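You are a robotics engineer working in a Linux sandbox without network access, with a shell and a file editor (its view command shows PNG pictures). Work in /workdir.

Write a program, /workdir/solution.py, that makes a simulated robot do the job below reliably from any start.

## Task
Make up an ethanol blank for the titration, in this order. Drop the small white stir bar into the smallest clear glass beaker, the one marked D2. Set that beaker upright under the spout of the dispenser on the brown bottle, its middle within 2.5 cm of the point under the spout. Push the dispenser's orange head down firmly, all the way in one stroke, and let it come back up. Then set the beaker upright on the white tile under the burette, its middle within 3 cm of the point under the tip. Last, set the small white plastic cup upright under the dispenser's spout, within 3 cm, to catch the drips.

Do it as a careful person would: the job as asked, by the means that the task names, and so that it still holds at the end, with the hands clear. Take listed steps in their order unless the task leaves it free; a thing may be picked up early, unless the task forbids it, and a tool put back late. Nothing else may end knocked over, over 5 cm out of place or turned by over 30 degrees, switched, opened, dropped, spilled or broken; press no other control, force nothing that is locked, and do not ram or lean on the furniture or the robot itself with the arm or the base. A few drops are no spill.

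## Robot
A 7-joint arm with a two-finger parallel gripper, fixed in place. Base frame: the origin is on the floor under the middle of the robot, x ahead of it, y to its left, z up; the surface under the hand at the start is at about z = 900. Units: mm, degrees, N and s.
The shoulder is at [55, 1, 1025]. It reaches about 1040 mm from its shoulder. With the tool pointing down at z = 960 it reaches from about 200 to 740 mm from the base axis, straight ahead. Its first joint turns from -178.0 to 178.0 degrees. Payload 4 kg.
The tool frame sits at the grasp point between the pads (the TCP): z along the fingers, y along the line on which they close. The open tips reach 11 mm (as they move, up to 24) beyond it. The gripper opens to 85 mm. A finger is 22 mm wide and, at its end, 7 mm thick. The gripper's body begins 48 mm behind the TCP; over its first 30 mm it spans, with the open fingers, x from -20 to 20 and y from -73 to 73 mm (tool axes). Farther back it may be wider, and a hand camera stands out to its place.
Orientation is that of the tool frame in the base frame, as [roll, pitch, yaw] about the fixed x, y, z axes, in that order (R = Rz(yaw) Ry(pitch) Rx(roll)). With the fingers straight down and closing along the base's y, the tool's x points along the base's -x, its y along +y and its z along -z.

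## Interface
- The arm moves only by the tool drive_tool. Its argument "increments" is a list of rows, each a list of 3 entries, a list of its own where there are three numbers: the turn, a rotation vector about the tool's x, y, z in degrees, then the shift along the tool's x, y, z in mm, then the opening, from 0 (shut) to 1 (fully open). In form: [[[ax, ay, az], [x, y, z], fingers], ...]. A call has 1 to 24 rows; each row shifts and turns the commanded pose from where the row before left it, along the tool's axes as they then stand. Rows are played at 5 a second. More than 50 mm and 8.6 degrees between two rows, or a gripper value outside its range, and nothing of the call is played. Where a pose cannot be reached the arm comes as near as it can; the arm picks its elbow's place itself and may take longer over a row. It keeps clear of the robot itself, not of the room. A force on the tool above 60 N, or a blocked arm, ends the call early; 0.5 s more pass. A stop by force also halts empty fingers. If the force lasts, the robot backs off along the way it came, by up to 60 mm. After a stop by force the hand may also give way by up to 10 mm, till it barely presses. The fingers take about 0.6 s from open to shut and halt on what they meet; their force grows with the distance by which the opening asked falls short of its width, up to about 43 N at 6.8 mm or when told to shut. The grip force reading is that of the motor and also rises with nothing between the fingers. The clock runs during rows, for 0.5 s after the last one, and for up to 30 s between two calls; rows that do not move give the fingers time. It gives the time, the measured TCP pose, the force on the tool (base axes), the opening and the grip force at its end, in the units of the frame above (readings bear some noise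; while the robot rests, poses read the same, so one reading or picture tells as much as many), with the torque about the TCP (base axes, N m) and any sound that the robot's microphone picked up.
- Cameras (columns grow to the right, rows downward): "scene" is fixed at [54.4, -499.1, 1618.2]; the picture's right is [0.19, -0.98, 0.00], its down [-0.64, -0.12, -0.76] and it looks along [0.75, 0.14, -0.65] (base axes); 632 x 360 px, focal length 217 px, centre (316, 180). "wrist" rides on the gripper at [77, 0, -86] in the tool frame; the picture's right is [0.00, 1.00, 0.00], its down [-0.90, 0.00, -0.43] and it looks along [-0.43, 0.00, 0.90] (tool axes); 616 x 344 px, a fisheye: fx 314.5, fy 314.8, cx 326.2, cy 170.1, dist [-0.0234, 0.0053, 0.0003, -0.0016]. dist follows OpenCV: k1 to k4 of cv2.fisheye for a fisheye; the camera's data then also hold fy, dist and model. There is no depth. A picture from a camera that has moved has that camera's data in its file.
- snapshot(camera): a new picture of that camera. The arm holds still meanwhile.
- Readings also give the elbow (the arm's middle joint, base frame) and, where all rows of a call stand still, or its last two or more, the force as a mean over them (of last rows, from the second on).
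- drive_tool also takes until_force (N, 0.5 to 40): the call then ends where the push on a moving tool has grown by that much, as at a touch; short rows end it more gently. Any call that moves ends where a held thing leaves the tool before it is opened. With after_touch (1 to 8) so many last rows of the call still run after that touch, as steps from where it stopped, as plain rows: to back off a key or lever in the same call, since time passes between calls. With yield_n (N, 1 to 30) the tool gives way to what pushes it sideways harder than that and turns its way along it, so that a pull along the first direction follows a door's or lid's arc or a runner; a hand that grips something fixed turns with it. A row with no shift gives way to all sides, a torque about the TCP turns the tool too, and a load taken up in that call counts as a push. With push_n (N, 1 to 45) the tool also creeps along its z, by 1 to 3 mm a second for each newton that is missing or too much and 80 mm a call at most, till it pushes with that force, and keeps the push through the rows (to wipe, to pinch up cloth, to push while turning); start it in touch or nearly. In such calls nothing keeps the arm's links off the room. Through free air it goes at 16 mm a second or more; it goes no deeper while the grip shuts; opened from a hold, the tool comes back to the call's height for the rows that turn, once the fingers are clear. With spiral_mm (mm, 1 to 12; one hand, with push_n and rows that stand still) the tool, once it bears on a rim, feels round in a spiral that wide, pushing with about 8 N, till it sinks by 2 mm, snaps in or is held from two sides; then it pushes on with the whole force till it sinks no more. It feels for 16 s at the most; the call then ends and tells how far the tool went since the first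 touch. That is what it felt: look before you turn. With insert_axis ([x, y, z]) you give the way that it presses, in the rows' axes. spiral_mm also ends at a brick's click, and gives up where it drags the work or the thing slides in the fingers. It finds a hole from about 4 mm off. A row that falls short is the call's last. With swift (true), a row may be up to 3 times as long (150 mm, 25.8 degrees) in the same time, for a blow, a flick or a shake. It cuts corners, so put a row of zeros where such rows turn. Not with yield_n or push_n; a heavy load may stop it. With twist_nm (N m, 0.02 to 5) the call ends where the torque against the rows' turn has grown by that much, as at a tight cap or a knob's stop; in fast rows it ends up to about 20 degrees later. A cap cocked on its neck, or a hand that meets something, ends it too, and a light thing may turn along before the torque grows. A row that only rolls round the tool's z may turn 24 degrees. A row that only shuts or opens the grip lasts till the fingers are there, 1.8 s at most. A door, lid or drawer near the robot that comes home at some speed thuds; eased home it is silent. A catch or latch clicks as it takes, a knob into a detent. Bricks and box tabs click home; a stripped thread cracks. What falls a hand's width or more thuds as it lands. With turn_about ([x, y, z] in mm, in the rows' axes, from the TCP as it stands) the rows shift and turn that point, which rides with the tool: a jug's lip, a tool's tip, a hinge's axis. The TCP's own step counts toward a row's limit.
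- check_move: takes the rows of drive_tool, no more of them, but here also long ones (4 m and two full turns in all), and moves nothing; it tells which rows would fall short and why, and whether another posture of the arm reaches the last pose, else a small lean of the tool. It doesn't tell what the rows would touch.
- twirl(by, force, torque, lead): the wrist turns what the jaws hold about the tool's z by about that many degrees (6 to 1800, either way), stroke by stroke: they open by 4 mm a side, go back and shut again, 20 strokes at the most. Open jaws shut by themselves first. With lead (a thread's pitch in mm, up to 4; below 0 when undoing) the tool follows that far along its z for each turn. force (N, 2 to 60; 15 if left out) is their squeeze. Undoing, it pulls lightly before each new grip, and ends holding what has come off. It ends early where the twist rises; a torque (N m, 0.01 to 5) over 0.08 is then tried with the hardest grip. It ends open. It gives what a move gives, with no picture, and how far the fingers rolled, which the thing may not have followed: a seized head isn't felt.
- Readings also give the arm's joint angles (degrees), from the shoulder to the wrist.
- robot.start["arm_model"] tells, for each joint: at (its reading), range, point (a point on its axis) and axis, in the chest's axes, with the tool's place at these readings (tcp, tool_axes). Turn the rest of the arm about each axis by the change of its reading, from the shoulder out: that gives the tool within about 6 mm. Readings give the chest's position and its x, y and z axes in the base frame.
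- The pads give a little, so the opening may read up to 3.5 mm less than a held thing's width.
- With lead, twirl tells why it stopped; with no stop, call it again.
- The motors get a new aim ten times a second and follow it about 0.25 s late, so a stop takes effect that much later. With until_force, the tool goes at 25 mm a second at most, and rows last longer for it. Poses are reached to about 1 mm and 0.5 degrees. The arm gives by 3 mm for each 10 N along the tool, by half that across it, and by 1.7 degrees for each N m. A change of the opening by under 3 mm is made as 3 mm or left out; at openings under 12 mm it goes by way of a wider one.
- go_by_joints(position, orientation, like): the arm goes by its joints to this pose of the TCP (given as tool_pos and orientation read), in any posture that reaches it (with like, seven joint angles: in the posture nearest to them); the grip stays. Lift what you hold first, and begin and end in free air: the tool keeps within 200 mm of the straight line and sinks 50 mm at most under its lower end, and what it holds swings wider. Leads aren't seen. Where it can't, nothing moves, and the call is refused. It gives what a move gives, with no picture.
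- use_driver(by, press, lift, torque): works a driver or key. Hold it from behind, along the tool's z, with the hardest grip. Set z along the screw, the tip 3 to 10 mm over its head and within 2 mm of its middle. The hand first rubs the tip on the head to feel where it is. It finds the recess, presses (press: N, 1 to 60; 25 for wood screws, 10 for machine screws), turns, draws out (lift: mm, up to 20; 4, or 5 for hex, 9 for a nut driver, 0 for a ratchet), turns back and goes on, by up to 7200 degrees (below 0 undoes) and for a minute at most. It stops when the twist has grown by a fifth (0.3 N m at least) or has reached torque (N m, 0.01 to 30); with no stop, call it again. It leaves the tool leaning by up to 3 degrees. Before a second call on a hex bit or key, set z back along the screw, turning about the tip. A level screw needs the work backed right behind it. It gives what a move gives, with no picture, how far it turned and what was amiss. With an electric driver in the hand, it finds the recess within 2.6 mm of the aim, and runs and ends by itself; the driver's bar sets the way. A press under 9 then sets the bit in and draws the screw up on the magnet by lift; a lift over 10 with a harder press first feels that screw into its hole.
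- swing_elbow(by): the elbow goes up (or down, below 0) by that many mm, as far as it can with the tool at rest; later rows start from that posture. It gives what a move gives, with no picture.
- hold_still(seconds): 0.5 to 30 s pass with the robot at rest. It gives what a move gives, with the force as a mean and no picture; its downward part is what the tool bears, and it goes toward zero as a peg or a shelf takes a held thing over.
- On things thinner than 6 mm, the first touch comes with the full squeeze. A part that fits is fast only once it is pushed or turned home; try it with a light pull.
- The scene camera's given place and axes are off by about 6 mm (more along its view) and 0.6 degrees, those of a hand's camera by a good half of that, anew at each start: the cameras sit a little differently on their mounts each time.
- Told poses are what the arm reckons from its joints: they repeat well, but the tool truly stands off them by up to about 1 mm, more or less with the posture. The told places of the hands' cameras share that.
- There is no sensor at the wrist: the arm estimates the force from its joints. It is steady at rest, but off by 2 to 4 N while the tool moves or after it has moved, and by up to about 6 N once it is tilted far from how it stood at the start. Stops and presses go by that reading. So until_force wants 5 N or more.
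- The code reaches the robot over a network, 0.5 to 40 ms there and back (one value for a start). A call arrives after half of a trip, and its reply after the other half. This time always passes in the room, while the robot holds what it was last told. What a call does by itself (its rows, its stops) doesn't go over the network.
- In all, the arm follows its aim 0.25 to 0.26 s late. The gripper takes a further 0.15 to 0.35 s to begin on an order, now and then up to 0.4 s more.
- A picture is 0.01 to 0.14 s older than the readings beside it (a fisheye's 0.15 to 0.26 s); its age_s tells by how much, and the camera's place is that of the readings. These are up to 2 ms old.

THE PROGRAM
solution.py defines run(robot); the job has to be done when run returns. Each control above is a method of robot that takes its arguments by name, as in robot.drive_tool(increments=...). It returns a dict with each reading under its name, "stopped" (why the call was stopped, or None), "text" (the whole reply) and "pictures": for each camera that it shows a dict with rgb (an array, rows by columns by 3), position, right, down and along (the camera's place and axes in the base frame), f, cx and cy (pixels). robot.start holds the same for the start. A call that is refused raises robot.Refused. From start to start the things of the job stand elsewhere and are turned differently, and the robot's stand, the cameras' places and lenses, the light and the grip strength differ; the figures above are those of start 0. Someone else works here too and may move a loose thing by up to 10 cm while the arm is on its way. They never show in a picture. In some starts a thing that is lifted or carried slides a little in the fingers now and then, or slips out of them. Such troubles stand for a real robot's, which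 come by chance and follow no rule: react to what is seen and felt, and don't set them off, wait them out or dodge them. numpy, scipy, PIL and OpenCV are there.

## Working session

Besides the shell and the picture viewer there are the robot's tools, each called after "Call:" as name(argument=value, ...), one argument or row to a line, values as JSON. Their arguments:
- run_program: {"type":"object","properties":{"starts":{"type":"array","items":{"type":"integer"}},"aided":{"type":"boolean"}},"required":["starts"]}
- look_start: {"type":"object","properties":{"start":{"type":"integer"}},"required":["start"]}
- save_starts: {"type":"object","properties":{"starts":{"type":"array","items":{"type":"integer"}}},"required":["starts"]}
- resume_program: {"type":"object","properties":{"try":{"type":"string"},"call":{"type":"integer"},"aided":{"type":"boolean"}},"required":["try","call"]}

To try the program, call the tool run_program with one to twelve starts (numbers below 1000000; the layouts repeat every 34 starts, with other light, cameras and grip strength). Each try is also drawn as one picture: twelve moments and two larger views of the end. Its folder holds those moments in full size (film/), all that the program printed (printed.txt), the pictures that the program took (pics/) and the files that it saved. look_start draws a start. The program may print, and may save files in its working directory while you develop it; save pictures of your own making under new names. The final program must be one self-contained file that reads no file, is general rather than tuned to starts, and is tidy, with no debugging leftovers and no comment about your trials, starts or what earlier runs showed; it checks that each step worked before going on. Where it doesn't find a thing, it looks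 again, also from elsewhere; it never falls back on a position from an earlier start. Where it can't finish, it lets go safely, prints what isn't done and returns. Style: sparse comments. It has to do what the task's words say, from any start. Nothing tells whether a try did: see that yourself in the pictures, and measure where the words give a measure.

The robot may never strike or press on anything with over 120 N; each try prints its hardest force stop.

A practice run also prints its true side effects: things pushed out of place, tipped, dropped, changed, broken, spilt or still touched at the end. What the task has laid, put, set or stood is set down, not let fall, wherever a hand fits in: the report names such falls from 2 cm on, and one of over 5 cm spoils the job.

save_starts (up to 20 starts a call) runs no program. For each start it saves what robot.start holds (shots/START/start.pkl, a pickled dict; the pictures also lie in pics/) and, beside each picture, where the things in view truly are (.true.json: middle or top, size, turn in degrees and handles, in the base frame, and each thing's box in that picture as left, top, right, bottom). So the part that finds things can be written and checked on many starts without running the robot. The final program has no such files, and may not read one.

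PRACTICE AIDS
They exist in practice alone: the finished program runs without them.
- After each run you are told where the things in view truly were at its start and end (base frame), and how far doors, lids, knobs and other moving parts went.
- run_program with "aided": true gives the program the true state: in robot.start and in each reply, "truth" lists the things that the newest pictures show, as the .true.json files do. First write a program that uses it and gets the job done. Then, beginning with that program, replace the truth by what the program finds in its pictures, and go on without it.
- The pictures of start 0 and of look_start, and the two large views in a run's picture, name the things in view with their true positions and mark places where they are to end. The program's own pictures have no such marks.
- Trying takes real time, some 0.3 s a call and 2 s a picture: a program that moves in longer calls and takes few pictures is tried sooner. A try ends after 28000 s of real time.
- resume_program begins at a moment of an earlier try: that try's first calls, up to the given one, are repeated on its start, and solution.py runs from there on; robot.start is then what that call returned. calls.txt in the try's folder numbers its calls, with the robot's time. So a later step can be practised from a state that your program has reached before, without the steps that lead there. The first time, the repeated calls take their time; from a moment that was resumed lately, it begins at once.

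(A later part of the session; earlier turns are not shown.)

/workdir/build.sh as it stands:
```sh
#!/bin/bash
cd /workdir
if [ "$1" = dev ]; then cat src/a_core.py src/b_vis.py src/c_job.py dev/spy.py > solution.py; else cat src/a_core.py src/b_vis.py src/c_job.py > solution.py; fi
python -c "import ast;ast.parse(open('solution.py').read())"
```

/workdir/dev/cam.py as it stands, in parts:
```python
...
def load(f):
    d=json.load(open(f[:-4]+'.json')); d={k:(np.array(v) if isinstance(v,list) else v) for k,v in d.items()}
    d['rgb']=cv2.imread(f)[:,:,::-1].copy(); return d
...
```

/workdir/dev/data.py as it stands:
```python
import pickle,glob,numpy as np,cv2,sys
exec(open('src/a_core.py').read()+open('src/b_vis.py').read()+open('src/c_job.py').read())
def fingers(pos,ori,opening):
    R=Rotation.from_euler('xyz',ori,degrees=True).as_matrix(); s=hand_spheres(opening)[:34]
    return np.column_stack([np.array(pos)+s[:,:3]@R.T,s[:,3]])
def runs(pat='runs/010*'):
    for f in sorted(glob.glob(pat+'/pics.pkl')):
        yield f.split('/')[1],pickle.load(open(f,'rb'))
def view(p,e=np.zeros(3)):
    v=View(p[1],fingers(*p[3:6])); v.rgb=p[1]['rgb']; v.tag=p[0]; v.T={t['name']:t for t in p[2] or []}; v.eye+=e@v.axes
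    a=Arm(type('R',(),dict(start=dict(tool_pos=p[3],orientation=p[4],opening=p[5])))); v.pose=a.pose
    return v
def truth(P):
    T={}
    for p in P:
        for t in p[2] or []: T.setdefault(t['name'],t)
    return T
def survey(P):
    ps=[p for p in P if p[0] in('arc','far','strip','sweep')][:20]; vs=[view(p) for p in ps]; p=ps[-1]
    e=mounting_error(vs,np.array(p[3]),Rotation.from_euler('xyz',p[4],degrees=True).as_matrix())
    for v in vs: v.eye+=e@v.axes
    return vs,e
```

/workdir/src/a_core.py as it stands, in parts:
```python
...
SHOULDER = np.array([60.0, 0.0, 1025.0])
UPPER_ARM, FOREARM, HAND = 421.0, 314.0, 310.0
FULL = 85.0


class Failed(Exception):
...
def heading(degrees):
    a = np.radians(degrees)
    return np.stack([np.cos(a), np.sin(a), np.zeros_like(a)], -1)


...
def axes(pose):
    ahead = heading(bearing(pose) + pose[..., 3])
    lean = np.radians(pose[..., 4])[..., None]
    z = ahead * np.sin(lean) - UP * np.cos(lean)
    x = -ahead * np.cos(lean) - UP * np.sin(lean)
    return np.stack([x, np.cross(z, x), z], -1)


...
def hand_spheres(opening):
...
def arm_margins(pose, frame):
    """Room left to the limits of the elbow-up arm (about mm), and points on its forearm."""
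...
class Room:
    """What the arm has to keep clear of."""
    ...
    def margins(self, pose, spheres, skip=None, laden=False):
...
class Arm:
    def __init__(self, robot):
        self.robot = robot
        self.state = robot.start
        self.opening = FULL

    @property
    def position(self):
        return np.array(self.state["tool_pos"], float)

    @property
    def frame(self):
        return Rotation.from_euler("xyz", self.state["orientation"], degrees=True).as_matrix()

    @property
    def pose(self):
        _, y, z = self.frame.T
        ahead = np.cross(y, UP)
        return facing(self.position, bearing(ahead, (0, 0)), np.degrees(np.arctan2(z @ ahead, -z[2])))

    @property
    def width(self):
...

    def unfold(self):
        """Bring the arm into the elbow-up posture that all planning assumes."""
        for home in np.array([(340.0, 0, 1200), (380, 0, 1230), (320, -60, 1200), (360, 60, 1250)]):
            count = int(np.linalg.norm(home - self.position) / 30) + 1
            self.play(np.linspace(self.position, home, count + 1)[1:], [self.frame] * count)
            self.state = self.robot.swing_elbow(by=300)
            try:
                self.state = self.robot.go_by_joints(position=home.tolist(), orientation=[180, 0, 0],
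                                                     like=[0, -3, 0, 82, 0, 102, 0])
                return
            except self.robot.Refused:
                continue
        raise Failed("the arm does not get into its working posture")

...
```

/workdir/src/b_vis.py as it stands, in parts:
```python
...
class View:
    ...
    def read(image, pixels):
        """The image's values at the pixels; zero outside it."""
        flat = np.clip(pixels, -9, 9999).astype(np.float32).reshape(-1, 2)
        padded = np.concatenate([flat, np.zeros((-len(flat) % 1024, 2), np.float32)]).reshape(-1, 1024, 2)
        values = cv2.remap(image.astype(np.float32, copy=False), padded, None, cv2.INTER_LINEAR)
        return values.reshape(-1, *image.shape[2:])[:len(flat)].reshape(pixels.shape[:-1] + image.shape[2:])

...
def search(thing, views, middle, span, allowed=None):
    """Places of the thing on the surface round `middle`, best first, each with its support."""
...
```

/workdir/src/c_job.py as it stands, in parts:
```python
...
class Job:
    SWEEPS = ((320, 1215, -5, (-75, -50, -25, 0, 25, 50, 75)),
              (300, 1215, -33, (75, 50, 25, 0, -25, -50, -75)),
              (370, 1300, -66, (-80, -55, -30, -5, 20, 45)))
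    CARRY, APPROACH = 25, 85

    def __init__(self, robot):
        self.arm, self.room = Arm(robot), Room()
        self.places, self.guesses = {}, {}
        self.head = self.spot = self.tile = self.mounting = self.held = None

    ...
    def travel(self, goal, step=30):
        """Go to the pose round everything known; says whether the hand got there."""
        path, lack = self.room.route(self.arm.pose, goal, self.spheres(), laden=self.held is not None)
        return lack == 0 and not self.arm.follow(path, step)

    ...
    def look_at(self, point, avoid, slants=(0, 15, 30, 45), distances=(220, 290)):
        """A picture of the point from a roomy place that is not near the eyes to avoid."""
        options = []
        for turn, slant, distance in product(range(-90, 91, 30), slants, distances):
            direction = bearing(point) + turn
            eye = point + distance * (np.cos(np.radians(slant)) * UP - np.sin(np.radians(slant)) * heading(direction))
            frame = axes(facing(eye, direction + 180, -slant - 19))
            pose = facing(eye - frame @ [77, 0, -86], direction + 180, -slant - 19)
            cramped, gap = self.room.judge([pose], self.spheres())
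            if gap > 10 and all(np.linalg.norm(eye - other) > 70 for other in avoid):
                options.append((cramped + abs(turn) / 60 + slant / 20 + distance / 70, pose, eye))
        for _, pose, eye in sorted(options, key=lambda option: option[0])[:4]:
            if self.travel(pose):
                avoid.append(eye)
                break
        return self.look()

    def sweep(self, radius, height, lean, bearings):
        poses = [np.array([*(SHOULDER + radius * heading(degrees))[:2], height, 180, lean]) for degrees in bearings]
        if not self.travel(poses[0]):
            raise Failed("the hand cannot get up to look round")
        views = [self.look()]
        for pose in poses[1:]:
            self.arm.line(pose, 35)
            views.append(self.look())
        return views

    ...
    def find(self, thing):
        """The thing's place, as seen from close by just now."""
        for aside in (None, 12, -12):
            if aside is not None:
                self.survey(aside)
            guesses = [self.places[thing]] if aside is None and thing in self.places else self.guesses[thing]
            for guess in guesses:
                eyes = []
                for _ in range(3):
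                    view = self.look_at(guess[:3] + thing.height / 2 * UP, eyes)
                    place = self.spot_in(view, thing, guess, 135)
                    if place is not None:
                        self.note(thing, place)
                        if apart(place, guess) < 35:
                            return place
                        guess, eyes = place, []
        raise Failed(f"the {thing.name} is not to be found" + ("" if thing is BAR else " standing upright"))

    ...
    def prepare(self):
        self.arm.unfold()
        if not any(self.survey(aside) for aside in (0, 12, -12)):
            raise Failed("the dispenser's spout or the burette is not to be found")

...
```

View /workdir/runs/012_start0/film.png

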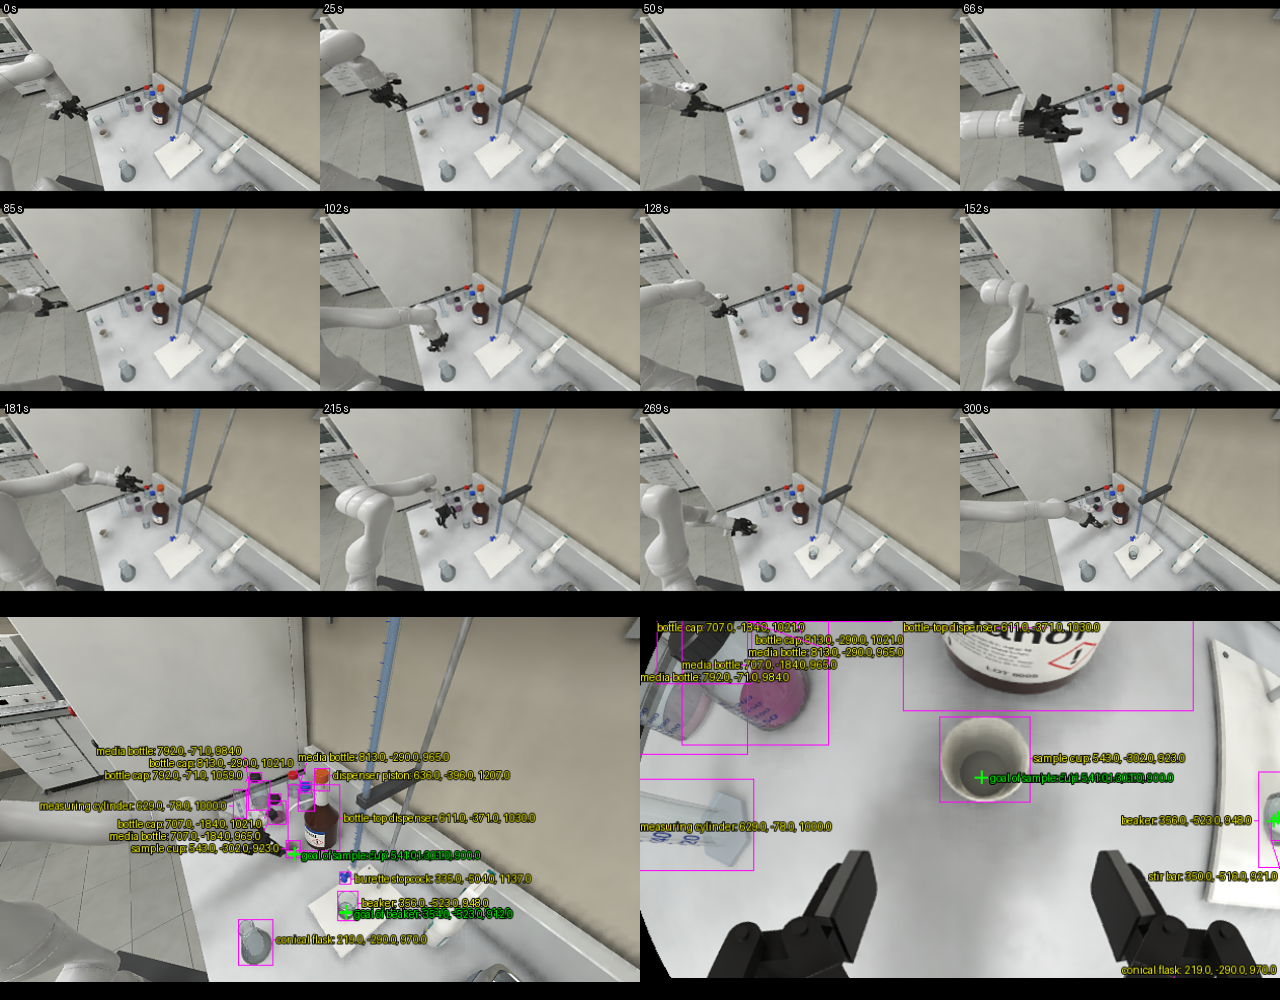

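```bash
cd /workdir && grep '#26' runs/012_start4/log.txt; grep -A12 'pic 6 sweep' runs/012_start0/log.txt | cut -c1-250; python - <<'EOF'
exec(open('dev/data.py').read())
R=Room()
for r,h,l,bs in Job.SWEEPS:
    for b in sorted(set(bs)|{60,65,70,87}):
        pose=np.array([*(SHOULDER + r * heading(b))[:2], h, 180, l])
        print(r,l,b,R.margins(pose[None],hand_spheres(85))[0].round()[:10], arm_margins(pose,axes(pose))[1][0].round())
EOF
```

```text
  #26 drive_tool t=34.7 [140.0, 298.5, 1214.8] open 85.3 0.0 F [-0.5, 0.3, 2.6] q [50, -15, -15, 91, -7, 83, 9]  [('out of reach, approached as far as the arm can', "row 3 (row 3: the arm would meet the robot's body; short by 4.0 mm and 5.0 degrees)")]
  pic 6 sweep
< sweep = (., ., ., .) [0.6s]
> sweep 300 1215 -33 [75, 50, 25, 0, -25, -50, -75]
  #26 drive_tool t=37.1 [137.9, 289.8, 1214.9] open 85.2 0.1 F [-0.3, -0.5, 0.3] q [164, -39, 25, 103, 46, 95, -56]  
  #27 swing_elbow t=39.7 [137.7, 289.9, 1214.6] open 85.2 0.0 F [0.5, -0.1, -0.1] q [110, -27, 15, 103, 18, 73, -21]  [('out of reach, approached as far as the arm can', 'row 1')]
< < travel = True [0.0s]
  pic 7 sweep
  #30 drive_tool t=42.3 [253.6, 229.5, 1216.1] open 85.2 0.2 F [-0.4, 0.2, 0.3] q [98, -29, 19, 103, 25, 76, -28]  
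  pic 8 sweep
  #33 drive_tool t=44.7 [332.5, 127.2, 1215.1] open 85.2 0.1 F [-0.4, -0.4, -1.5] q [85, -31, 22, 103, 32, 80, -37]  
  pic 9 sweep
  #36 drive_tool t=47.3 [360.1, -0.9, 1214.7] open 85.2 0.1 F [0.2, -0.8, 0.2] q [74, -35, 25, 103, 38, 86, -45]  
  #37 swing_elbow t=49.6 [360.0, -0.4, 1214.6] open 85.2 0.2 F [-0.6, -1.5, 0.0] q [60, -31, 22, 103, 31, 80, -36]  [('out of reach, approached as far as the arm can', 'row 1')]
320 -5 -75 [343. 167.  59. 236. 258. 258. 253. 383. 166. 108.] [ 116. -208. 1504.]
320 -5 -50 [343. 167.  59. 236. 258. 258. 253. 383. 170. 107.] [ 199. -165. 1504.]
320 -5 -25 [343. 167.  59. 236. 258. 258. 253. 383. 161. 108.] [ 255.  -91. 1504.]
320 -5 0 [343. 167.  59. 236. 258. 258. 253. 383. 138. 111.] [ 275.    0. 1504.]
320 -5 25 [343. 167.  59. 236. 258. 258. 253. 383. 103. 116.] [ 255.   91. 1504.]
320 -5 50 [343. 167.  59. 236. 258. 258. 253. 383.  58. 120.] [ 199.  165. 1504.]
320 -5 60 [343. 167.  59. 236. 258. 258. 253. 383.  38. 122.] [ 168.  187. 1504.]
320 -5 65 [343. 167.  59. 236. 258. 258. 253. 383.  28. 123.] [ 151.  195. 1504.]
320 -5 70 [343. 167.  59. 236. 258. 258. 253. 383.  17. 124.] [ 134.  202. 1504.]
320 -5 75 [343. 167.  59. 236. 258. 258. 253. 383.   7. 124.] [ 116.  208. 1504.]
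320 -5 87 [343. 167.  59. 236. 258. 258. 253. 383. -17. 126.] [  71.  215. 1504.]
300 -33 -75 [234. 276. 149. 161. 258. 258.  91. 221.  25.  43.] [  74.  -51. 1458.]
300 -33 -50 [234. 276. 149. 161. 258. 258.  91. 221.  22.  -1.] [  94.  -41. 1458.]
300 -33 -25 [234. 276. 149. 161. 258. 258.  91. 221.  27.  67.] [ 108.  -22. 1458.]
300 -33 0 [234. 276. 149. 161. 258. 258.  91. 221.  40. 112.] [ 113.    0. 1458.]
300 -33 25 [234. 276. 149. 161. 258. 258.  91. 221.  57. 168.] [ 108.   22. 1458.]
300 -33 50 [234. 276. 149. 161. 258. 258.  91. 221.  48. 220.] [  94.   41. 1458.]
300 -33 60 [234. 276. 149. 161. 258. 258.  91. 221.  31. 238.] [  87.   46. 1458.]
300 -33 65 [234. 276. 149. 161. 258. 258.  91. 221.  20. 247.] [  82.   48. 1458.]
300 -33 70 [234. 276. 149. 161. 258. 258.  91. 221.   8. 254.] [  78.   50. 1458.]
300 -33 75 [234. 276. 149. 161. 258. 258.  91. 221.  -3. 261.] [  74.   51. 1458.]
300 -33 87 [234. 276. 149. 161. 258. 258.  91. 221. -30. 276.] [  63.   53. 1458.]
370 -66 -80 [175. 335. 260.  68. 258. 258.  47. 177.  32.  66.] [  61.   -7. 1415.]
370 -66 -55 [175. 335. 260.  68. 258. 258.  47. 177.  21. -12.] [  64.   -6. 1415.]
370 -66 -30 [175. 335. 260.  68. 258. 258.  47. 177.  32.  59.] [  67.   -4. 1415.]
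370 -66 -5 [175. 335. 260.  68. 258. 258.  47. 177.  47. 134.] [ 6.800e+01 -1.000e+00  1.415e+03]
370 -66 20 [175. 335. 260.  68. 258. 258.  47. 177.  73. 194.] [  67.    3. 1415.]
370 -66 45 [175. 335. 260.  68. 258. 258.  47. 177.  60. 254.] [  65.    5. 1415.]
370 -66 60 [175. 335. 260.  68. 258. 258.  47. 177.  40. 285.] [  64.    7. 1415.]
370 -66 65 [175. 335. 260.  68. 258. 258.  47. 177.  34. 294.] [  63.    7. 1415.]
370 -66 70 [175. 335. 260.  68. 258. 258.  47. 177.  27. 303.] [  63.    7. 1415.]
370 -66 87 [175. 335. 260.  68. 258. 258.  47. 177.  10. 327.] [  60.    8. 1415.]
```

```bash
cd /workdir && python - <<'EOF'
import pickle,glob,numpy as np
for s in range(0,12):
    d=pickle.load(open(f'shots/{s}/start.pkl','rb'))
    print(s,np.round(d['pictures']['scene']['position']),d['chest position'],np.round(d['arm_model'][0]['point']) if isinstance(d['arm_model'],list) else list(d['arm_model'].keys()))
EOF
```

```text
0 [  54. -499. 1618.] [0.0, 0.0, 1024.9] ['at', 'range', 'point', 'axis', 'slides', 'tcp', 'tool_axes']
1 [  54.  498. 1458.] [0.1, 0.1, 1024.8] ['at', 'range', 'point', 'axis', 'slides', 'tcp', 'tool_axes']
2 [  52.  496. 1618.] [0.1, 0.2, 1024.9] ['at', 'range', 'point', 'axis', 'slides', 'tcp', 'tool_axes']
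3 [  55.  497. 1460.] [0.0, 0.0, 1024.7] ['at', 'range', 'point', 'axis', 'slides', 'tcp', 'tool_axes']
4 [  53. -497. 1618.] [0.1, 0.0, 1024.8] ['at', 'range', 'point', 'axis', 'slides', 'tcp', 'tool_axes']
5 [ 397.  496. 1618.] [0.2, 0.0, 1024.9] ['at', 'range', 'point', 'axis', 'slides', 'tcp', 'tool_axes']
6 [  54. -499. 1458.] [0.0, -0.2, 1024.8] ['at', 'range', 'point', 'axis', 'slides', 'tcp', 'tool_axes']
7 [ 224.  649. 1617.] [0.0, 0.1, 1024.7] ['at', 'range', 'point', 'axis', 'slides', 'tcp', 'tool_axes']
8 [  51. -497. 1617.] [0.1, -0.0, 1025.0] ['at', 'range', 'point', 'axis', 'slides', 'tcp', 'tool_axes']
9 [  51.  646. 1618.] [0.0, 0.1, 1024.7] ['at', 'range', 'point', 'axis', 'slides', 'tcp', 'tool_axes']
10 [ 397.  647. 1618.] [-0.1, 0.2, 1024.8] ['at', 'range', 'point', 'axis', 'slides', 'tcp', 'tool_axes']
11 [  52.  496. 1618.] [0.0, 0.0, 1024.8] ['at', 'range', 'point', 'axis', 'slides', 'tcp', 'tool_axes']
```

```bash
cd /workdir && cat dev/surv.py | head -20; grep '^  #' runs/012_start0/log.txt | sed -E 's/^  #([0-9]+) ([a-z_]+) t=[0-9.]+ (\[[^]]*\]).* q (\[[^]]*\])(.*)/\1 \2 \3 \4 \5/' | cut -c1-110 | awk 'NR>12' | awk 'NR%3==0 || /swing/' | head -70; python - <<'EOF'
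import json,glob,numpy as np
B=[]
for s in range(34):
    T={}
    for f in glob.glob(f'shots/{s}/pics/*.true.json'):
        d=json.load(open(f))
        for t in (d if isinstance(d,list) else d.get('things',[])): T[t['name']]=t
    B.append({n:(round(float(np.degrees(np.arctan2(T[n]['centre'][1],T[n]['centre'][0]-60)))),round(float(np.hypot(T[n]['centre'][1],T[n]['centre'][0]-60)))) for n in('stir bar','beaker','sample cup','measuring cylinder','burette tile','dispenser piston') if n in T and 'centre' in T[n]})
for n in B[0]:
    a=np.array([b[n] for b in B if n in b]); print(n,a.min(0),a.max(0))
EOF
```

```text
def job(robot):
    room = Room(); arm = Arm(robot, room)
    home = np.array([340, 0, 1200.])
    n = int(np.linalg.norm(home - arm.position) / 40) + 1
    arm.play(np.linspace(arm.position, home, n + 1)[1:], [arm.frame] * n)
    arm.state = robot.swing_elbow(by=300)
    try:
        arm.state = robot.go_by_joints(position=home.tolist(), orientation=[180, 0, 0], like=[0, -3, 0, 82, 0, 102, 0])
    except robot.robot.Refused as e:
        raise Failed(str(e))
    def go(b, r, z, lean, tag):
        p = arm.pose; b0 = bearing(p); r0 = np.linalg.norm((p[:3] - SHOULDER)[:2])
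        s = np.linspace([b0, r0, p[2], p[3], p[4]], [b, r, z, 180, lean], 30)
        arm.follow(np.column_stack([SHOULDER[:2] + s[:, 1:2] * heading(s[:, 0])[:, :2], s[:, 2:]]), 40)
        if tag:
            arm.state = robot.hold_still(seconds=0.5); robot.tag = tag; arm.picture()
    robot.tag = "scene"; arm.picture("scene")
    for b in (75, 50, 25, 0, -25, -50, -75): go(b, 300, 1215, -31, "arc")
    for b in (-80, -55, -30, -5, 20, 45): go(b, 370, 1300, -66, "far")
27 swing_elbow [137.7, 289.9, 1214.6] [110, -27, 15, 103, 18, 73, -21]   [('out of reach, approached as far as
33 drive_tool [332.5, 127.2, 1215.1] [85, -31, 22, 103, 32, 80, -37]   
37 swing_elbow [360.0, -0.4, 1214.6] [60, -31, 22, 103, 31, 80, -36]   [('out of reach, approached as far as t
40 drive_tool [331.0, -126.8, 1215.0] [48, -34, 24, 103, 38, 85, -45]   
41 swing_elbow [331.4, -126.2, 1215.0] [10, -27, 14, 102, 18, 73, -21]   [('out of reach, approached as far as
47 drive_tool [137.6, -289.4, 1215.8] [-13, -31, 22, 102, 32, 80, -37]   
56 drive_tool [381.1, -185.4, 1299.6] [3, -34, 10, 114, 40, 41, -38]   
65 drive_tool [322.5, 262.0, 1298.5] [56, -32, 4, 114, 16, 33, -15]   
72 drive_tool [301.0, -171.2, 1017.9] [22, -21, 41, 127, 24, 52, -28]   
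77 swing_elbow [321.8, -185.5, 1008.5] [51, -12, 84, 115, 6, 60, 47]   [('out of reach, approached as far as t
79 swing_elbow [338.6, -197.2, 1000.6] [92, -11, 122, 109, 10, 66, 87]   [('out of reach, approached as far as
82 drive_tool [336.8, -198.7, 940.5] [98, -17, 126, 116, 17, 55, 80]   
85 drive_tool [336.6, -198.6, 1025.9] [89, -9, 120, 106, 8, 70, 89]   
88 swing_elbow [500.2, 66.3, 1036.5] [164, -21, 149, 85, 11, 77, 92]   [('out of reach, approached as far as t
93 drive_tool [499.8, 66.5, 982.8] [155, -27, 135, 92, 20, 70, 84]   [('mean force', [0.03, -1.04, 0.05])]
96 drive_tool [477.5, 62.7, 1036.6] [147, -15, 138, 96, 3, 67, 51]   
103 drive_tool [457.0, 60.8, 1049.5] [142, 1, 138, 110, -2, 52, 6]   [('mean force', [-0.35, 0.0, -1.21])]
106 swing_elbow [444.7, 91.3, 1022.5] [173, -25, 126, 96, 42, 87, 47]   [('out of reach, approached as far as 
108 swing_elbow [442.5, 101.4, 1001.6] [173, -21, 111, 130, 76, 75, 44]   [('out of reach, approached as far a
111 drive_tool [499.2, 67.5, 946.4] [169, -35, 116, 132, 93, 77, 38]   
112 swing_elbow [498.9, 67.9, 946.5] [175, -29, 126, 132, 92, 69, 38]   [('out of reach, approached as far as 
114 drive_tool [499.8, 68.6, 971.5] [168, -29, 116, 130, 88, 72, 43]   
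115 swing_elbow [499.7, 68.9, 971.3] [173, -24, 126, 130, 87, 65, 44]   [('out of reach, approached as far as 
117 swing_elbow [514.1, -4.3, 971.8] [171, -28, 132, 122, 81, 72, 43]   [('out of reach, approached as far as 
121 swing_elbow [518.7, -77.7, 972.2] [172, -29, 144, 114, 74, 72, 44]   [('out of reach, approached as far as
124 drive_tool [521.4, -151.5, 972.6] [157, -34, 135, 110, 77, 80, 44]   
135 drive_tool [543.5, -299.7, 946.8] [137, -36, 139, 112, 94, 61, 52]  stopped in row 12: the force on the to
138 drive_tool [483.3, -209.9, 1002.1] [135, -33, 132, 84, 42, 85, 54]   
143 drive_tool [586.7, -291.4, 1246.1] [145, -15, 144, 91, 82, 64, -95]   
148 swing_elbow [628.8, -390.1, 1287.2] [124, -27, 140, 49, 25, 64, -10]   [('out of reach, approached as far 
151 swing_elbow [629.1, -389.1, 1220.9] [130, -21, 159, 68, 12, 45, -5]   [('out of reach, approached as far a
154 drive_tool [630.3, -390.7, 1282.9] [126, -26, 146, 49, 21, 64, -7]   [('mean force', [-1.09, -0.92, -0.62]
161 drive_tool [483.3, -262.6, 1034.2] [98, -9, 127, 114, 16, 27, -13]   [('mean force', [-0.55, -0.66, -0.52]
163 swing_elbow [463.1, -217.3, 1025.2] [115, -22, 138, 90, 10, 69, 41]   [('out of reach, approached as far a
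164 drive_tool [483.8, -215.2, 1005.4] [137, -31, 136, 86, 42, 82, 60]   [('stops so far', 1)]
169 drive_tool [543.7, -299.7, 947.4] [141, -34, 144, 112, 92, 58, 54]   [('mean force', [-0.65, -0.91, 0.7]),
174 drive_tool [428.0, -395.6, 984.1] [125, -25, 146, 117, 89, 51, 58]   [('stops so far', 1)]
185 drive_tool [356.1, -520.6, 959.6] [116, -35, 149, 104, 88, 56, 59]  stopped in row 11: the force on the to
188 drive_tool [332.6, -386.5, 1040.7] [111, -30, 142, 77, 34, 88, 59]   [('stops so far', 1)]
193 drive_tool [342.9, -220.1, 1065.4] [96, 15, 150, 119, -18, 50, 24]   [('stops so far', 1)]
198 drive_tool [373.0, -5.6, 1013.4] [135, -14, 117, 107, 22, 77, 38]   [('stops so far', 1)]
203 swing_elbow [412.3, -29.9, 930.7] [170, -21, 132, 140, 79, 62, 31]   [('out of reach, approached as far as
206 drive_tool [445.3, -97.2, 956.4] [149, -22, 123, 132, 79, 64, 42]   [('stops so far', 1)]
215 drive_tool [541.7, -299.4, 956.0] [133, -35, 134, 109, 87, 60, 62]   [('stops so far', 1)]
222 drive_tool [522.1, -242.3, 990.5] [136, -29, 129, 111, 80, 66, 62]   [('stops so far', 1)]
225 drive_tool [480.2, -261.7, 1020.7] [112, -8, 144, 115, 9, 24, -5]   [('stops so far', 1)]
stir bar [-36 195] [ 74 640]
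beaker [-44 200] [ 64 514]
sample cup [-75 127] [ 70 461]
measuring cylinder [ -8 479] [ 52 640]
dispenser piston [-35 595] [ 27 724]
```

```bash
cd /workdir && python - <<'EOF'
import re,glob,numpy as np
for f in sorted(glob.glob('runs/010*/log.txt')):
    q=np.array([eval(m) for m in re.findall(r' q (\[[^]]*\])',open(f).read())])[3:]
    print(f[5:16],q.min(0),q.max(0),open(f).read().count('swing_elbow'),len(q))
import pickle
d=pickle.load(open('shots/0/start.pkl','rb'));print(d['arm_model']['range'])
EOF
```

```text
010_start10 [-94 -37 -68  63 -34  30 -47] [ 50  40  21 136  85  86  62] 4 61
010_start18 [-95 -37 -77  60 -26  30 -63] [ 61  45  38 136  86  92  68] 4 60
010_start21 [-32 -37 -72  60 -22  30 -73] [ 85  45  16 139  75  90  56] 4 62
010_start23 [ -54  -37  -62   18 -128    9  -86] [ 81  54  16 133  78 108  53] 4 63
010_start24 [-27 -37 -60  63 -28  30 -79] [ 66  40  16 134  78  96  56] 4 61
010_start26 [-43 -37 -70  53 -30  29 -58] [ 77  43  15 133  98  90  65] 4 71
010_start28 [ -63  -37  -41   64 -106   26  -67] [ 66  34  41 138  81  88  55] 4 61
010_start29 [-140  -75  -88   52  -68   30  -73] [ 50  41  16 134  80  92 137] 4 60
010_start31 [-64 -37 -13  59 -85  19 -62] [ 47  49  41 136 103 111  84] 4 63
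010_start32 [-27 -37 -47  36 -26  30 -69] [ 65  48  16 136  83  99  86] 4 61
010_start5/ [-53 -37 -29  49 -24  14 -59] [ 30  41  23 134 123  85  90] 4 61
010_start6/ [-89 -37 -61  63 -34  30 -47] [ 35  36  42 140  98  84  72] 4 62
[[-175.0, 175.0], [-126.0, 126.0], [-175.0, 175.0], [2.0, 145.0], [-175.0, 175.0], [-117.0, 117.0], [-175.0, 175.0]]
```

```bash
cd /workdir && python - <<'EOF'
p='src/a_core.py'; s=open(p).read()
s=s.replace('''    def unfold(self):
        """Bring the arm into the elbow-up posture that all planning assumes."""
        for home in np.array([(340.0, 0, 1200), (380, 0, 1230), (320, -60, 1200), (360, 60, 1250)]):''','''    @property
    def wound(self):
        first, _, third = self.state["joint angles"][:3]
        return abs(first) > 135 or abs(third) > 100

    def unfold(self):
        """Bring the arm into the elbow-up posture that all planning assumes."""
        for home in HOME[:3] + [(0, 0, 0), (40, 0, 30), (-20, -60, 0), (20, 60, 50)]:''')
s=s.replace('''FULL = 85.0
''','''HOME = np.array([340.0, 0.0, 1200.0, 180.0, 0.0])
FULL = 85.0
''')
open(p,'w').write(s)
p='src/c_job.py'; s=open(p).read()
s=s.replace('''(320, 1215, -5, (-75, -50, -25, 0, 25, 50, 75)),
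              (300, 1215, -33, (75, 50, 25, 0, -25, -50, -75)),''','''(320, 1215, -5, (-75, -52, -30, -8, 14, 36, 58)),
              (310, 1215, -32, (58, 40, 20, 0, -25, -50, -75)),''')
s=s.replace('''        if not self.travel(poses[0]):
            raise Failed("the hand cannot get up''','''        if not self.travel(poses[0]) and self.arm.position[2] < height - 30:
            raise Failed("the hand cannot get up''')
s=s.replace("(None, 12, -12)","(None, -10, -5)").replace("(0, 12, -12)","(0, -10, -5)")
s=s.replace('''        options = []
        for turn, slant, distance in product(''','''        if self.arm.wound and self.travel(HOME):
            self.arm.unfold()
        options = []
        for turn, slant, distance in product(''')
open(p,'w').write(s)
EOF
cat > dev/sum.py <<'EOF'
import sys,glob,re,numpy as np
for f in sorted(glob.glob(f'runs/{sys.argv[1]}*/log.txt')):
    L=open(f).read().splitlines(); ev=[]; last=''
    q=np.array([eval(m) for m in re.findall(r' q (\[[^]]*\])',"\n".join(L))])[3:]
    for l in L:
        m=re.match(r'  #(\d+)',l)
        if m: n=m.group(1)
        if l.startswith('  pic'): pic=l.split()[1]
        if m and 'drive_tool' in l and 'out of reach' in l: ev.append(f'#{n} short:'+l.split('as the arm can')[1][3:70])
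        if m and 'drive_tool' in l and 'stopped' in l and 'force on the to' not in l: ev.append(f'#{n} '+l[l.index('stopped'):][:60])
        if m and 'go_by' in l and int(n)>4: ev.append(f'#{n} unfold')
        if 'travel = False' in l: ev.append(f'#{n} travel False')
        if re.search(r'slid = (slid|lost)',l): ev.append(f'#{n} p{pic} '+l.strip('< ')[:12]+' '+last)
        if 'pose_in_hand' in l: last=l.split('=')[1].split('[')[0]
        if re.search(r'stayed \w+ = None',l): ev.append(f'p{pic} not stayed')
        if re.search(r'(pick_bar|lower_bar|bar_is_in|head_is_up|survey) = False',l): ev.append(f'p{pic} '+l.strip('< ').split(' [')[0])
        if re.match(r'(> )*(make_room|right|survey -|stand_up)',l): ev.append(f'#{n} '+l.strip('> '))
    print(f.split('/')[1],L[-1][:90],'| pics',pic,'q1',q[:,0].min(),q[:,0].max(),'q3',q[:,2].min(),q[:,2].max(),'sw',sum('swing_elbow' in l for l in L))
    for e in ev[:14]: print('     ',e)
EOF
./build.sh dev
```

```text
(no output)
```

Call:
run_program(
  starts=[4,18,21,23,26,29],
  aided=true,
)

```text
start 4: the program ran to its end; ended at 273 s after 210 calls; force stops 0; side effects: none; picture: runs/013_start4/film.png
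truly, at the start (base frame, mm): stir bar middle [482.0, -92.0, 905.0], turned -36.0 degrees; beaker middle [443.0, -147.0, 936.0], turned -162.0 degrees; dispenser filling spot top [541.0, -301.0, 900.0], turned -135.0 degrees; dispenser piston middle [636.0, -396.0, 1207.0], slid to -0.0 (shut 0.0, open 25.0); burette tile top [354.0, -523.0, 912.0], turned -135.0 degrees; sample cup middle [253.0, -137.0, 923.0], turned -67.0 degrees; measuring cylinder middle [629.0, -78.0, 1000.0], turned -135.0 degrees; conical flask middle [219.0, -290.0, 970.0], turned -135.0 degrees; bottle cap middle [707.0, -184.0, 1021.0], turned -135.0 degrees; media bottle middle [707.0, -184.0, 965.0], turned -135.0 degrees; bottle cap middle [792.0, -71.0, 1059.0], turned -135.0 degrees
truly, at the end (base frame, mm): stir bar middle [355.0, -527.0, 921.0], turned 14.0 degrees; beaker middle [355.0, -523.0, 948.0], turned 157.0 degrees; dispenser filling spot top [541.0, -301.0, 900.0], turned -135.0 degrees; dispenser piston middle [636.0, -396.0, 1207.0], slid to -0.0 (shut 0.0, open 25.0); burette tile top [354.0, -523.0, 912.0], turned -135.0 degrees; sample cup middle [542.0, -302.0, 923.0], turned -47.0 degrees; bottle-top dispenser middle [611.0, -371.0, 1030.0], turned -135.0 degrees; bottle cap middle [707.0, -184.0, 1021.0], turned -135.0 degrees; measuring cylinder middle [629.0, -78.0, 1000.0], turned -135.0 degrees; media bottle middle [707.0, -184.0, 965.0], turned -135.0 degrees; conical flask middle [219.0, -290.0, 970.0], turned -135.0 degrees; burette stopcock middle [335.0, -504.0, 1137.0], turned to -0.0 degrees (shut 0.0, open 90.0); bottle cap middle [813.0, -290.0, 1021.0], turned -135.0 degrees; media bottle middle [813.0, -290.0, 965.0], turned -135.0 degrees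; bottle cap middle [792.0, -71.0, 1059.0], turned -135.0 degrees; media bottle middle [792.0, -71.0, 984.0], turned -135.0 degrees
truly, parts that move: dispenser piston slides from 0 (shut) to 25 (open) mm: -0 at the start, -0 to 25 on the way, -0 at the end; burette stopcock turns from 0 (shut) to 90 (open) degrees: -0 at the start, -0 to -0 on the way, -0 at the end; fume hood light switch turns from 0 (shut) to 90 (open) degrees: -0 at the start, -0 to -0 on the way, -0 at the end; fume hood fan switch turns from 0 (shut) to 90 (open) degrees: -0 at the start, -0 to -0 on the way, -0 at the end; titration top drawer slides from 0 (shut) to 380 (open) mm: 0 at the start, 0 to 0 on the way, 0 at the end; spray bottle trigger turns from 0 (shut) to 20 (open) degrees: -0 at the start, -0 to -0 on the way, -0 at the end
Done. | pics 52 calls 210 wall 361

start 18: the program ran to its end; ended at 346 s after 262 calls; force stops 0; side effects: none; picture: runs/013_start18/film.png
truly, at the start (base frame, mm): stir bar middle [264.0, -95.0, 905.0], turned 180.0 degrees; beaker middle [498.0, 119.0, 936.0], turned 109.0 degrees; dispenser filling spot top [541.0, -230.0, 900.0], turned -135.0 degrees; dispenser piston middle [636.0, -325.0, 1207.0], slid to -0.0 (shut 0.0, open 25.0); burette tile top [354.0, -453.0, 912.0], turned -135.0 degrees; sample cup middle [359.0, 28.0, 923.0], turned 147.0 degrees; measuring cylinder middle [629.0, -7.0, 1000.0], turned -135.0 degrees; bottle cap middle [707.0, -113.0, 1021.0], turned -135.0 degrees; media bottle middle [707.0, -113.0, 965.0], turned -135.0 degrees; bottle-top dispenser middle [611.0, -300.0, 1030.0], turned -135.0 degrees; bottle cap middle [792.0, 0.0, 1059.0], turned -135.0 degrees; conical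 flask middle [219.0, -219.0, 970.0], turned -135.0 degrees; burette stopcock middle [335.0, -434.0, 1137.0], turned to -0.0 degrees (shut 0.0, open 90.0); bottle cap middle [813.0, -219.0, 1021.0], turned -135.0 degrees; media bottle middle [792.0, 0.0, 984.0], turned -135.0 degrees; media bottle middle [813.0, -219.0, 965.0], turned -135.0 degrees
truly, at the end (base frame, mm): stir bar middle [344.0, -458.0, 921.0], turned 109.0 degrees; beaker middle [354.0, -455.0, 948.0], turned 19.0 degrees; dispenser filling spot top [541.0, -230.0, 900.0], turned -135.0 degrees; dispenser piston middle [636.0, -325.0, 1207.0], slid to -0.0 (shut 0.0, open 25.0); burette tile top [354.0, -453.0, 912.0], turned -135.0 degrees; sample cup middle [543.0, -231.0, 923.0], turned 117.0 degrees; bottle-top dispenser middle [611.0, -300.0, 1030.0], turned -135.0 degrees; bottle cap middle [707.0, -113.0, 1021.0], turned -135.0 degrees; measuring cylinder middle [629.0, -7.0, 1000.0], turned -135.0 degrees; media bottle middle [707.0, -113.0, 965.0], turned -135.0 degrees; conical flask middle [219.0, -219.0, 970.0], turned -135.0 degrees; bottle cap middle [813.0, -219.0, 1021.0], turned -135.0 degrees; media bottle middle [813.0, -219.0, 965.0], turned -135.0 degrees; bottle cap middle [792.0, 0.0, 1059.0], turned -135.0 degrees; media bottle middle [792.0, 0.0, 984.0], turned -135.0 degrees; titration top drawer middle [571.0, -20.0, 692.0], slid to 0.0 (shut 0.0, open 380.0)
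truly, parts that move: dispenser piston slides from 0 (shut) to 25 (open) mm: -0 at the start, -0 to 25 on the way, -0 at the end; burette stopcock turns from 0 (shut) to 90 (open) degrees: -0 at the start, -0 to -0 on the way, -0 at the end; fume hood light switch turns from 0 (shut) to 90 (open) degrees: -0 at the start, -0 to -0 on the way, -0 at the end; fume hood fan switch turns from 0 (shut) to 90 (open) degrees: -0 at the start, -0 to -0 on the way, -0 at the end; titration top drawer slides from 0 (shut) to 380 (open) mm: 0 at the start, 0 to 0 on the way, 0 at the end; titration second drawer slides from 0 (shut) to 380 (open) mm: 0 at the start, 0 to 0 on the way, 0 at the end; spray bottle trigger turns from 0 (shut) to 20 (open) degrees: -0 at the start, -0 to -0 on the way, -0 at the end
Done. | pics 62 calls 262 wall 492

start 21: the program ran to its end; ended at 276 s after 213 calls; force stops 0; side effects: none; picture: runs/013_start21/film.png
truly, at the start (base frame, mm): stir bar middle [369.0, 327.0, 905.0], turned -20.0 degrees; beaker middle [259.0, 219.0, 936.0], turned -64.0 degrees; dispenser filling spot top [545.0, 220.0, 900.0], turned -90.0 degrees; dispenser piston middle [680.0, 220.0, 1207.0], slid to -0.0 (shut 0.0, open 25.0); burette tile top [570.0, -70.0, 912.0], turned -90.0 degrees; sample cup middle [215.0, 40.0, 923.0], turned 55.0 degrees; burette stopcock middle [543.0, -70.0, 1137.0], turned to -0.0 degrees (shut 0.0, open 90.0); conical flask middle [310.0, 0.0, 970.0], turned -90.0 degrees; bottle-top dispenser middle [644.0, 220.0, 1030.0], turned -90.0 degrees; spoon spatula middle [310.0, -400.0, 903.0], turned 170.0 degrees
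truly, at the end (base frame, mm): stir bar middle [574.0, -69.0, 921.0], turned -49.0 degrees; beaker middle [572.0, -70.0, 948.0], turned -92.0 degrees; dispenser filling spot top [545.0, 220.0, 900.0], turned -90.0 degrees; dispenser piston middle [680.0, 220.0, 1207.0], slid to -0.0 (shut 0.0, open 25.0); burette tile top [570.0, -70.0, 912.0], turned -90.0 degrees; sample cup middle [546.0, 223.0, 923.0], turned 82.0 degrees; bottle-top dispenser middle [644.0, 220.0, 1030.0], turned -90.0 degrees; bottle cap middle [580.0, 420.0, 1021.0], turned -90.0 degrees; measuring cylinder middle [450.0, 440.0, 1000.0], turned -90.0 degrees; media bottle middle [580.0, 420.0, 965.0], turned -90.0 degrees; conical flask middle [310.0, 0.0, 970.0], turned -90.0 degrees; burette stopcock middle [543.0, -70.0, 1137.0], turned to -0.0 degrees (shut 0.0, open 90.0); bottle cap middle [730.0, 420.0, 1021.0], turned -90.0 degrees; media bottle middle [730.0, 420.0, 965.0], turned -90.0 degrees; media bottle middle [560.0, 560.0, 984.0], turned -90.0 degrees; titration top drawer middle [418.0, 390.0, 692.0], slid to 0.0 (shut 0.0, open 380.0)
truly, parts that move: dispenser piston slides from 0 (shut) to 25 (open) mm: -0 at the start, -0 to 25 on the way, -0 at the end; burette stopcock turns from 0 (shut) to 90 (open) degrees: -0 at the start, -0 to -0 on the way, -0 at the end; titration top drawer slides from 0 (shut) to 380 (open) mm: 0 at the start, 0 to 0 on the way, 0 at the end; titration second drawer slides from 0 (shut) to 380 (open) mm: 0 at the start, 0 to 0 on the way, 0 at the end; spray bottle trigger turns from 0 (shut) to 20 (open) degrees: -0 at the start, -0 to -0 on the way, -0 at the end
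Done. | pics 54 calls 213 wall 409

start 23: the program ran to its end; ended at 290 s after 226 calls; force stops 0; side effects: none; picture: runs/013_start23/film.png
truly, at the start (base frame, mm): stir bar middle [367.0, 561.0, 905.0], turned 6.0 degrees; beaker middle [248.0, 252.0, 936.0], turned -146.0 degrees; dispenser filling spot top [545.0, 220.0, 900.0], turned -90.0 degrees; dispenser piston middle [680.0, 220.0, 1207.0], slid to -0.0 (shut 0.0, open 25.0); burette tile top [570.0, -70.0, 912.0], turned -90.0 degrees; sample cup middle [330.0, 102.0, 923.0], turned 134.0 degrees; burette stopcock middle [543.0, -70.0, 1137.0], turned to -0.0 degrees (shut 0.0, open 90.0); conical flask middle [310.0, 0.0, 970.0], turned -90.0 degrees; bottle-top dispenser middle [644.0, 220.0, 1030.0], turned -90.0 degrees
truly, at the end (base frame, mm): stir bar middle [565.0, -81.0, 921.0], turned -29.0 degrees; beaker middle [571.0, -72.0, 948.0], turned -169.0 degrees; dispenser filling spot top [545.0, 220.0, 900.0], turned -90.0 degrees; dispenser piston middle [680.0, 220.0, 1207.0], slid to -0.0 (shut 0.0, open 25.0); burette tile top [570.0, -70.0, 912.0], turned -90.0 degrees; sample cup middle [549.0, 223.0, 923.0], turned 148.0 degrees; bottle-top dispenser middle [644.0, 220.0, 1030.0], turned -90.0 degrees; bottle cap middle [580.0, 420.0, 1021.0], turned -90.0 degrees; media bottle middle [580.0, 420.0, 965.0], turned -90.0 degrees; measuring cylinder middle [450.0, 440.0, 1000.0], turned -90.0 degrees; conical flask middle [310.0, 0.0, 970.0], turned -90.0 degrees; burette stopcock middle [543.0, -70.0, 1137.0], turned to -0.0 degrees (shut 0.0, open 90.0); bottle cap middle [730.0, 420.0, 1021.0], turned -90.0 degrees; media bottle middle [730.0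, 420.0, 965.0], turned -90.0 degrees; media bottle middle [560.0, 560.0, 984.0], turned -90.0 degrees; bottle cap middle [730.0, 530.0, 1021.0], turned -90.0 degrees
truly, parts that move: dispenser piston slides from 0 (shut) to 25 (open) mm: -0 at the start, -0 to 25 on the way, -0 at the end; burette stopcock turns from 0 (shut) to 90 (open) degrees: -0 at the start, -0 to -0 on the way, -0 at the end; titration top drawer slides from 0 (shut) to 380 (open) mm: 0 at the start, 0 to 0 on the way, 0 at the end; spray bottle trigger turns from 0 (shut) to 20 (open) degrees: -0 at the start, -0 to -0 on the way, -0 at the end
Done. | pics 55 calls 226 wall 428

start 26: the program ran to its end; ended at 348 s after 269 calls; force stops 0; side effects: none; picture: runs/013_start26/film.png
truly, at the start (base frame, mm): stir bar middle [418.0, 183.0, 905.0], turned 73.0 degrees; beaker middle [347.0, 376.0, 936.0], turned -34.0 degrees; dispenser filling spot top [595.0, 170.0, 900.0], turned -90.0 degrees; dispenser piston middle [730.0, 170.0, 1207.0], slid to -0.0 (shut 0.0, open 25.0); burette tile top [620.0, -120.0, 912.0], turned -90.0 degrees; sample cup middle [294.0, 131.0, 923.0], turned 114.0 degrees; conical flask middle [360.0, -50.0, 970.0], turned -90.0 degrees; burette stopcock middle [593.0, -120.0, 1137.0], turned to -0.0 degrees (shut 0.0, open 90.0); bottle-top dispenser middle [694.0, 170.0, 1030.0], turned -90.0 degrees
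truly, at the end (base frame, mm): stir bar middle [626.0, -126.0, 921.0], turned -120.0 degrees; beaker middle [618.0, -119.0, 948.0], turned -82.0 degrees; dispenser filling spot top [595.0, 170.0, 900.0], turned -90.0 degrees; dispenser piston middle [730.0, 170.0, 1207.0], slid to -0.0 (shut 0.0, open 25.0); burette tile top [620.0, -120.0, 912.0], turned -90.0 degrees; sample cup middle [593.0, 168.0, 923.0], turned 92.0 degrees; bottle-top dispenser middle [694.0, 170.0, 1030.0], turned -90.0 degrees; bottle cap middle [630.0, 370.0, 1021.0], turned -90.0 degrees; measuring cylinder middle [500.0, 390.0, 1000.0], turned -90.0 degrees; media bottle middle [630.0, 370.0, 965.0], turned -90.0 degrees; conical flask middle [360.0, -50.0, 970.0], turned -90.0 degrees; burette stopcock middle [593.0, -120.0, 1137.0], turned to -0.0 degrees (shut 0.0, open 90.0); bottle cap middle [780.0, 370.0, 1021.0], turned -90.0 degrees; media bottle middle [780.0, 370.0, 965.0], turned -90.0 degrees; bottle cap middle [610.0, 510.0, 1059.0], turned -90.0 degrees; media bottle middle [610.0, 510.0, 984.0], turned -90.0 degrees
truly, parts that move: dispenser piston slides from 0 (shut) to 25 (open) mm: -0 at the start, -0 to 25 on the way, -0 at the end; burette stopcock turns from 0 (shut) to 90 (open) degrees: -0 at the start, -0 to -0 on the way, -0 at the end; titration top drawer slides from 0 (shut) to 380 (open) mm: 0 at the start, 0 to 0 on the way, 0 at the end; titration second drawer slides from 0 (shut) to 380 (open) mm: 0 at the start, 0 to 0 on the way, 0 at the end; spray bottle trigger turns from 0 (shut) to 20 (open) degrees: -0 at the start, -0 to -0 on the way, -0 at the end
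Done. | pics 62 calls 269 wall 489

start 29: the program ran to its end; ended at 270 s after 216 calls; force stops 0; side effects: none; picture: runs/013_start29/film.png
truly, at the start (base frame, mm): stir bar middle [554.0, 279.0, 905.0], turned -80.0 degrees; beaker middle [455.0, 94.0, 936.0], turned -64.0 degrees; dispenser filling spot top [576.0, -194.0, 900.0], turned -135.0 degrees; dispenser piston middle [672.0, -290.0, 1207.0], slid to -0.0 (shut 0.0, open 25.0); burette tile top [389.0, -417.0, 912.0], turned -135.0 degrees; sample cup middle [277.0, -20.0, 923.0], turned -101.0 degrees; conical flask middle [255.0, -184.0, 970.0], turned -135.0 degrees; measuring cylinder middle [665.0, 28.0, 1000.0], turned -135.0 degrees; burette stopcock middle [370.0, -398.0, 1137.0], turned to -0.0 degrees (shut 0.0, open 90.0); bottle cap middle [742.0, -78.0, 1021.0], turned -135.0 degrees; bottle-top dispenser middle [646.0, -265.0, 1030.0], turned -135.0 degrees; media bottle middle [742.0, -78.0, 965.0], turned -135.0 degrees
truly, at the end (base frame, mm): stir bar middle [390.0, -422.0, 921.0], turned -159.0 degrees; beaker middle [388.0, -417.0, 948.0], turned -126.0 degrees; dispenser filling spot top [576.0, -194.0, 900.0], turned -135.0 degrees; dispenser piston middle [672.0, -290.0, 1207.0], slid to -0.0 (shut 0.0, open 25.0); burette tile top [389.0, -417.0, 912.0], turned -135.0 degrees; sample cup middle [574.0, -195.0, 923.0], turned -93.0 degrees; bottle-top dispenser middle [646.0, -265.0, 1030.0], turned -135.0 degrees; bottle cap middle [742.0, -78.0, 1021.0], turned -135.0 degrees; measuring cylinder middle [665.0, 28.0, 1000.0], turned -135.0 degrees; media bottle middle [742.0, -78.0, 965.0], turned -135.0 degrees; conical flask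 middle [255.0, -184.0, 970.0], turned -135.0 degrees; burette stopcock middle [370.0, -398.0, 1137.0], turned to -0.0 degrees (shut 0.0, open 90.0); bottle cap middle [849.0, -184.0, 1021.0], turned -135.0 degrees; media bottle middle [849.0, -184.0, 965.0], turned -135.0 degrees; bottle cap middle [827.0, 35.0, 1059.0], turned -135.0 degrees; media bottle middle [827.0, 35.0, 984.0], turned -135.0 degrees
truly, parts that move: dispenser piston slides from 0 (shut) to 25 (open) mm: -0 at the start, -0 to 25 on the way, -0 at the end; burette stopcock turns from 0 (shut) to 90 (open) degrees: -0 at the start, -0 to -0 on the way, -0 at the end; fume hood light switch turns from 0 (shut) to 90 (open) degrees: -0 at the start, -0 to -0 on the way, -0 at the end; fume hood fan switch turns from 0 (shut) to 90 (open) degrees: -0 at the start, -0 to -0 on the way, -0 at the end; titration top drawer slides from 0 (shut) to 380 (open) mm: 0 at the start, 0 to 0 on the way, 0 at the end; titration second drawer slides from 0 (shut) to 380 (open) mm: 0 at the start, 0 to 0 on the way, 0 at the end; spray bottle trigger turns from 0 (shut) to 20 (open) degrees: -0 at the start, -0 to -0 on the way, -0 at the end
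Done. | pics 53 calls 216 wall 390
```

```bash
cd /workdir && python dev/sum.py 013
```

```text
013_start18 Done. | pics 61 q1 -48 98 q3 -32 78 sw 3
      #107 p28 slid = slid   (24, 0) 
      #136 p34 slid = slid   (-3, 24) 
      #136 right 24
      #184 stopped in row 6: the arm was blocked; the commanded pose is
013_start21 Done. | pics 53 q1 -30 99 q3 -51 42 sw 2
      #131 stopped in row 6: the arm was blocked; the commanded pose is
013_start23 Done. | pics 54 q1 -29 105 q3 -35 48 sw 2
      #133 stopped in row 6: the arm was blocked; the commanded pose is
      #185 p45 slid = slid   (30, -12) 
      #185 right -18
013_start26 Done. | pics 61 q1 -29 87 q3 -25 65 sw 3
      #103 p27 slid = slid   (24, 0) 
      #152 stopped in row 6: the arm was blocked; the commanded pose is
      #170 p40 slid = slid   (30, 0) 
      #224 p51 slid = slid   (21, -12) 
013_start29 Done. | pics 52 q1 -33 62 q3 -27 48 sw 3
      #137 stopped in row 6: the arm was blocked; the commanded pose is
013_start4 Done. | pics 51 q1 -57 57 q3 -26 57 sw 3
      #131 stopped in row 6: the arm was blocked; the commanded pose is
```

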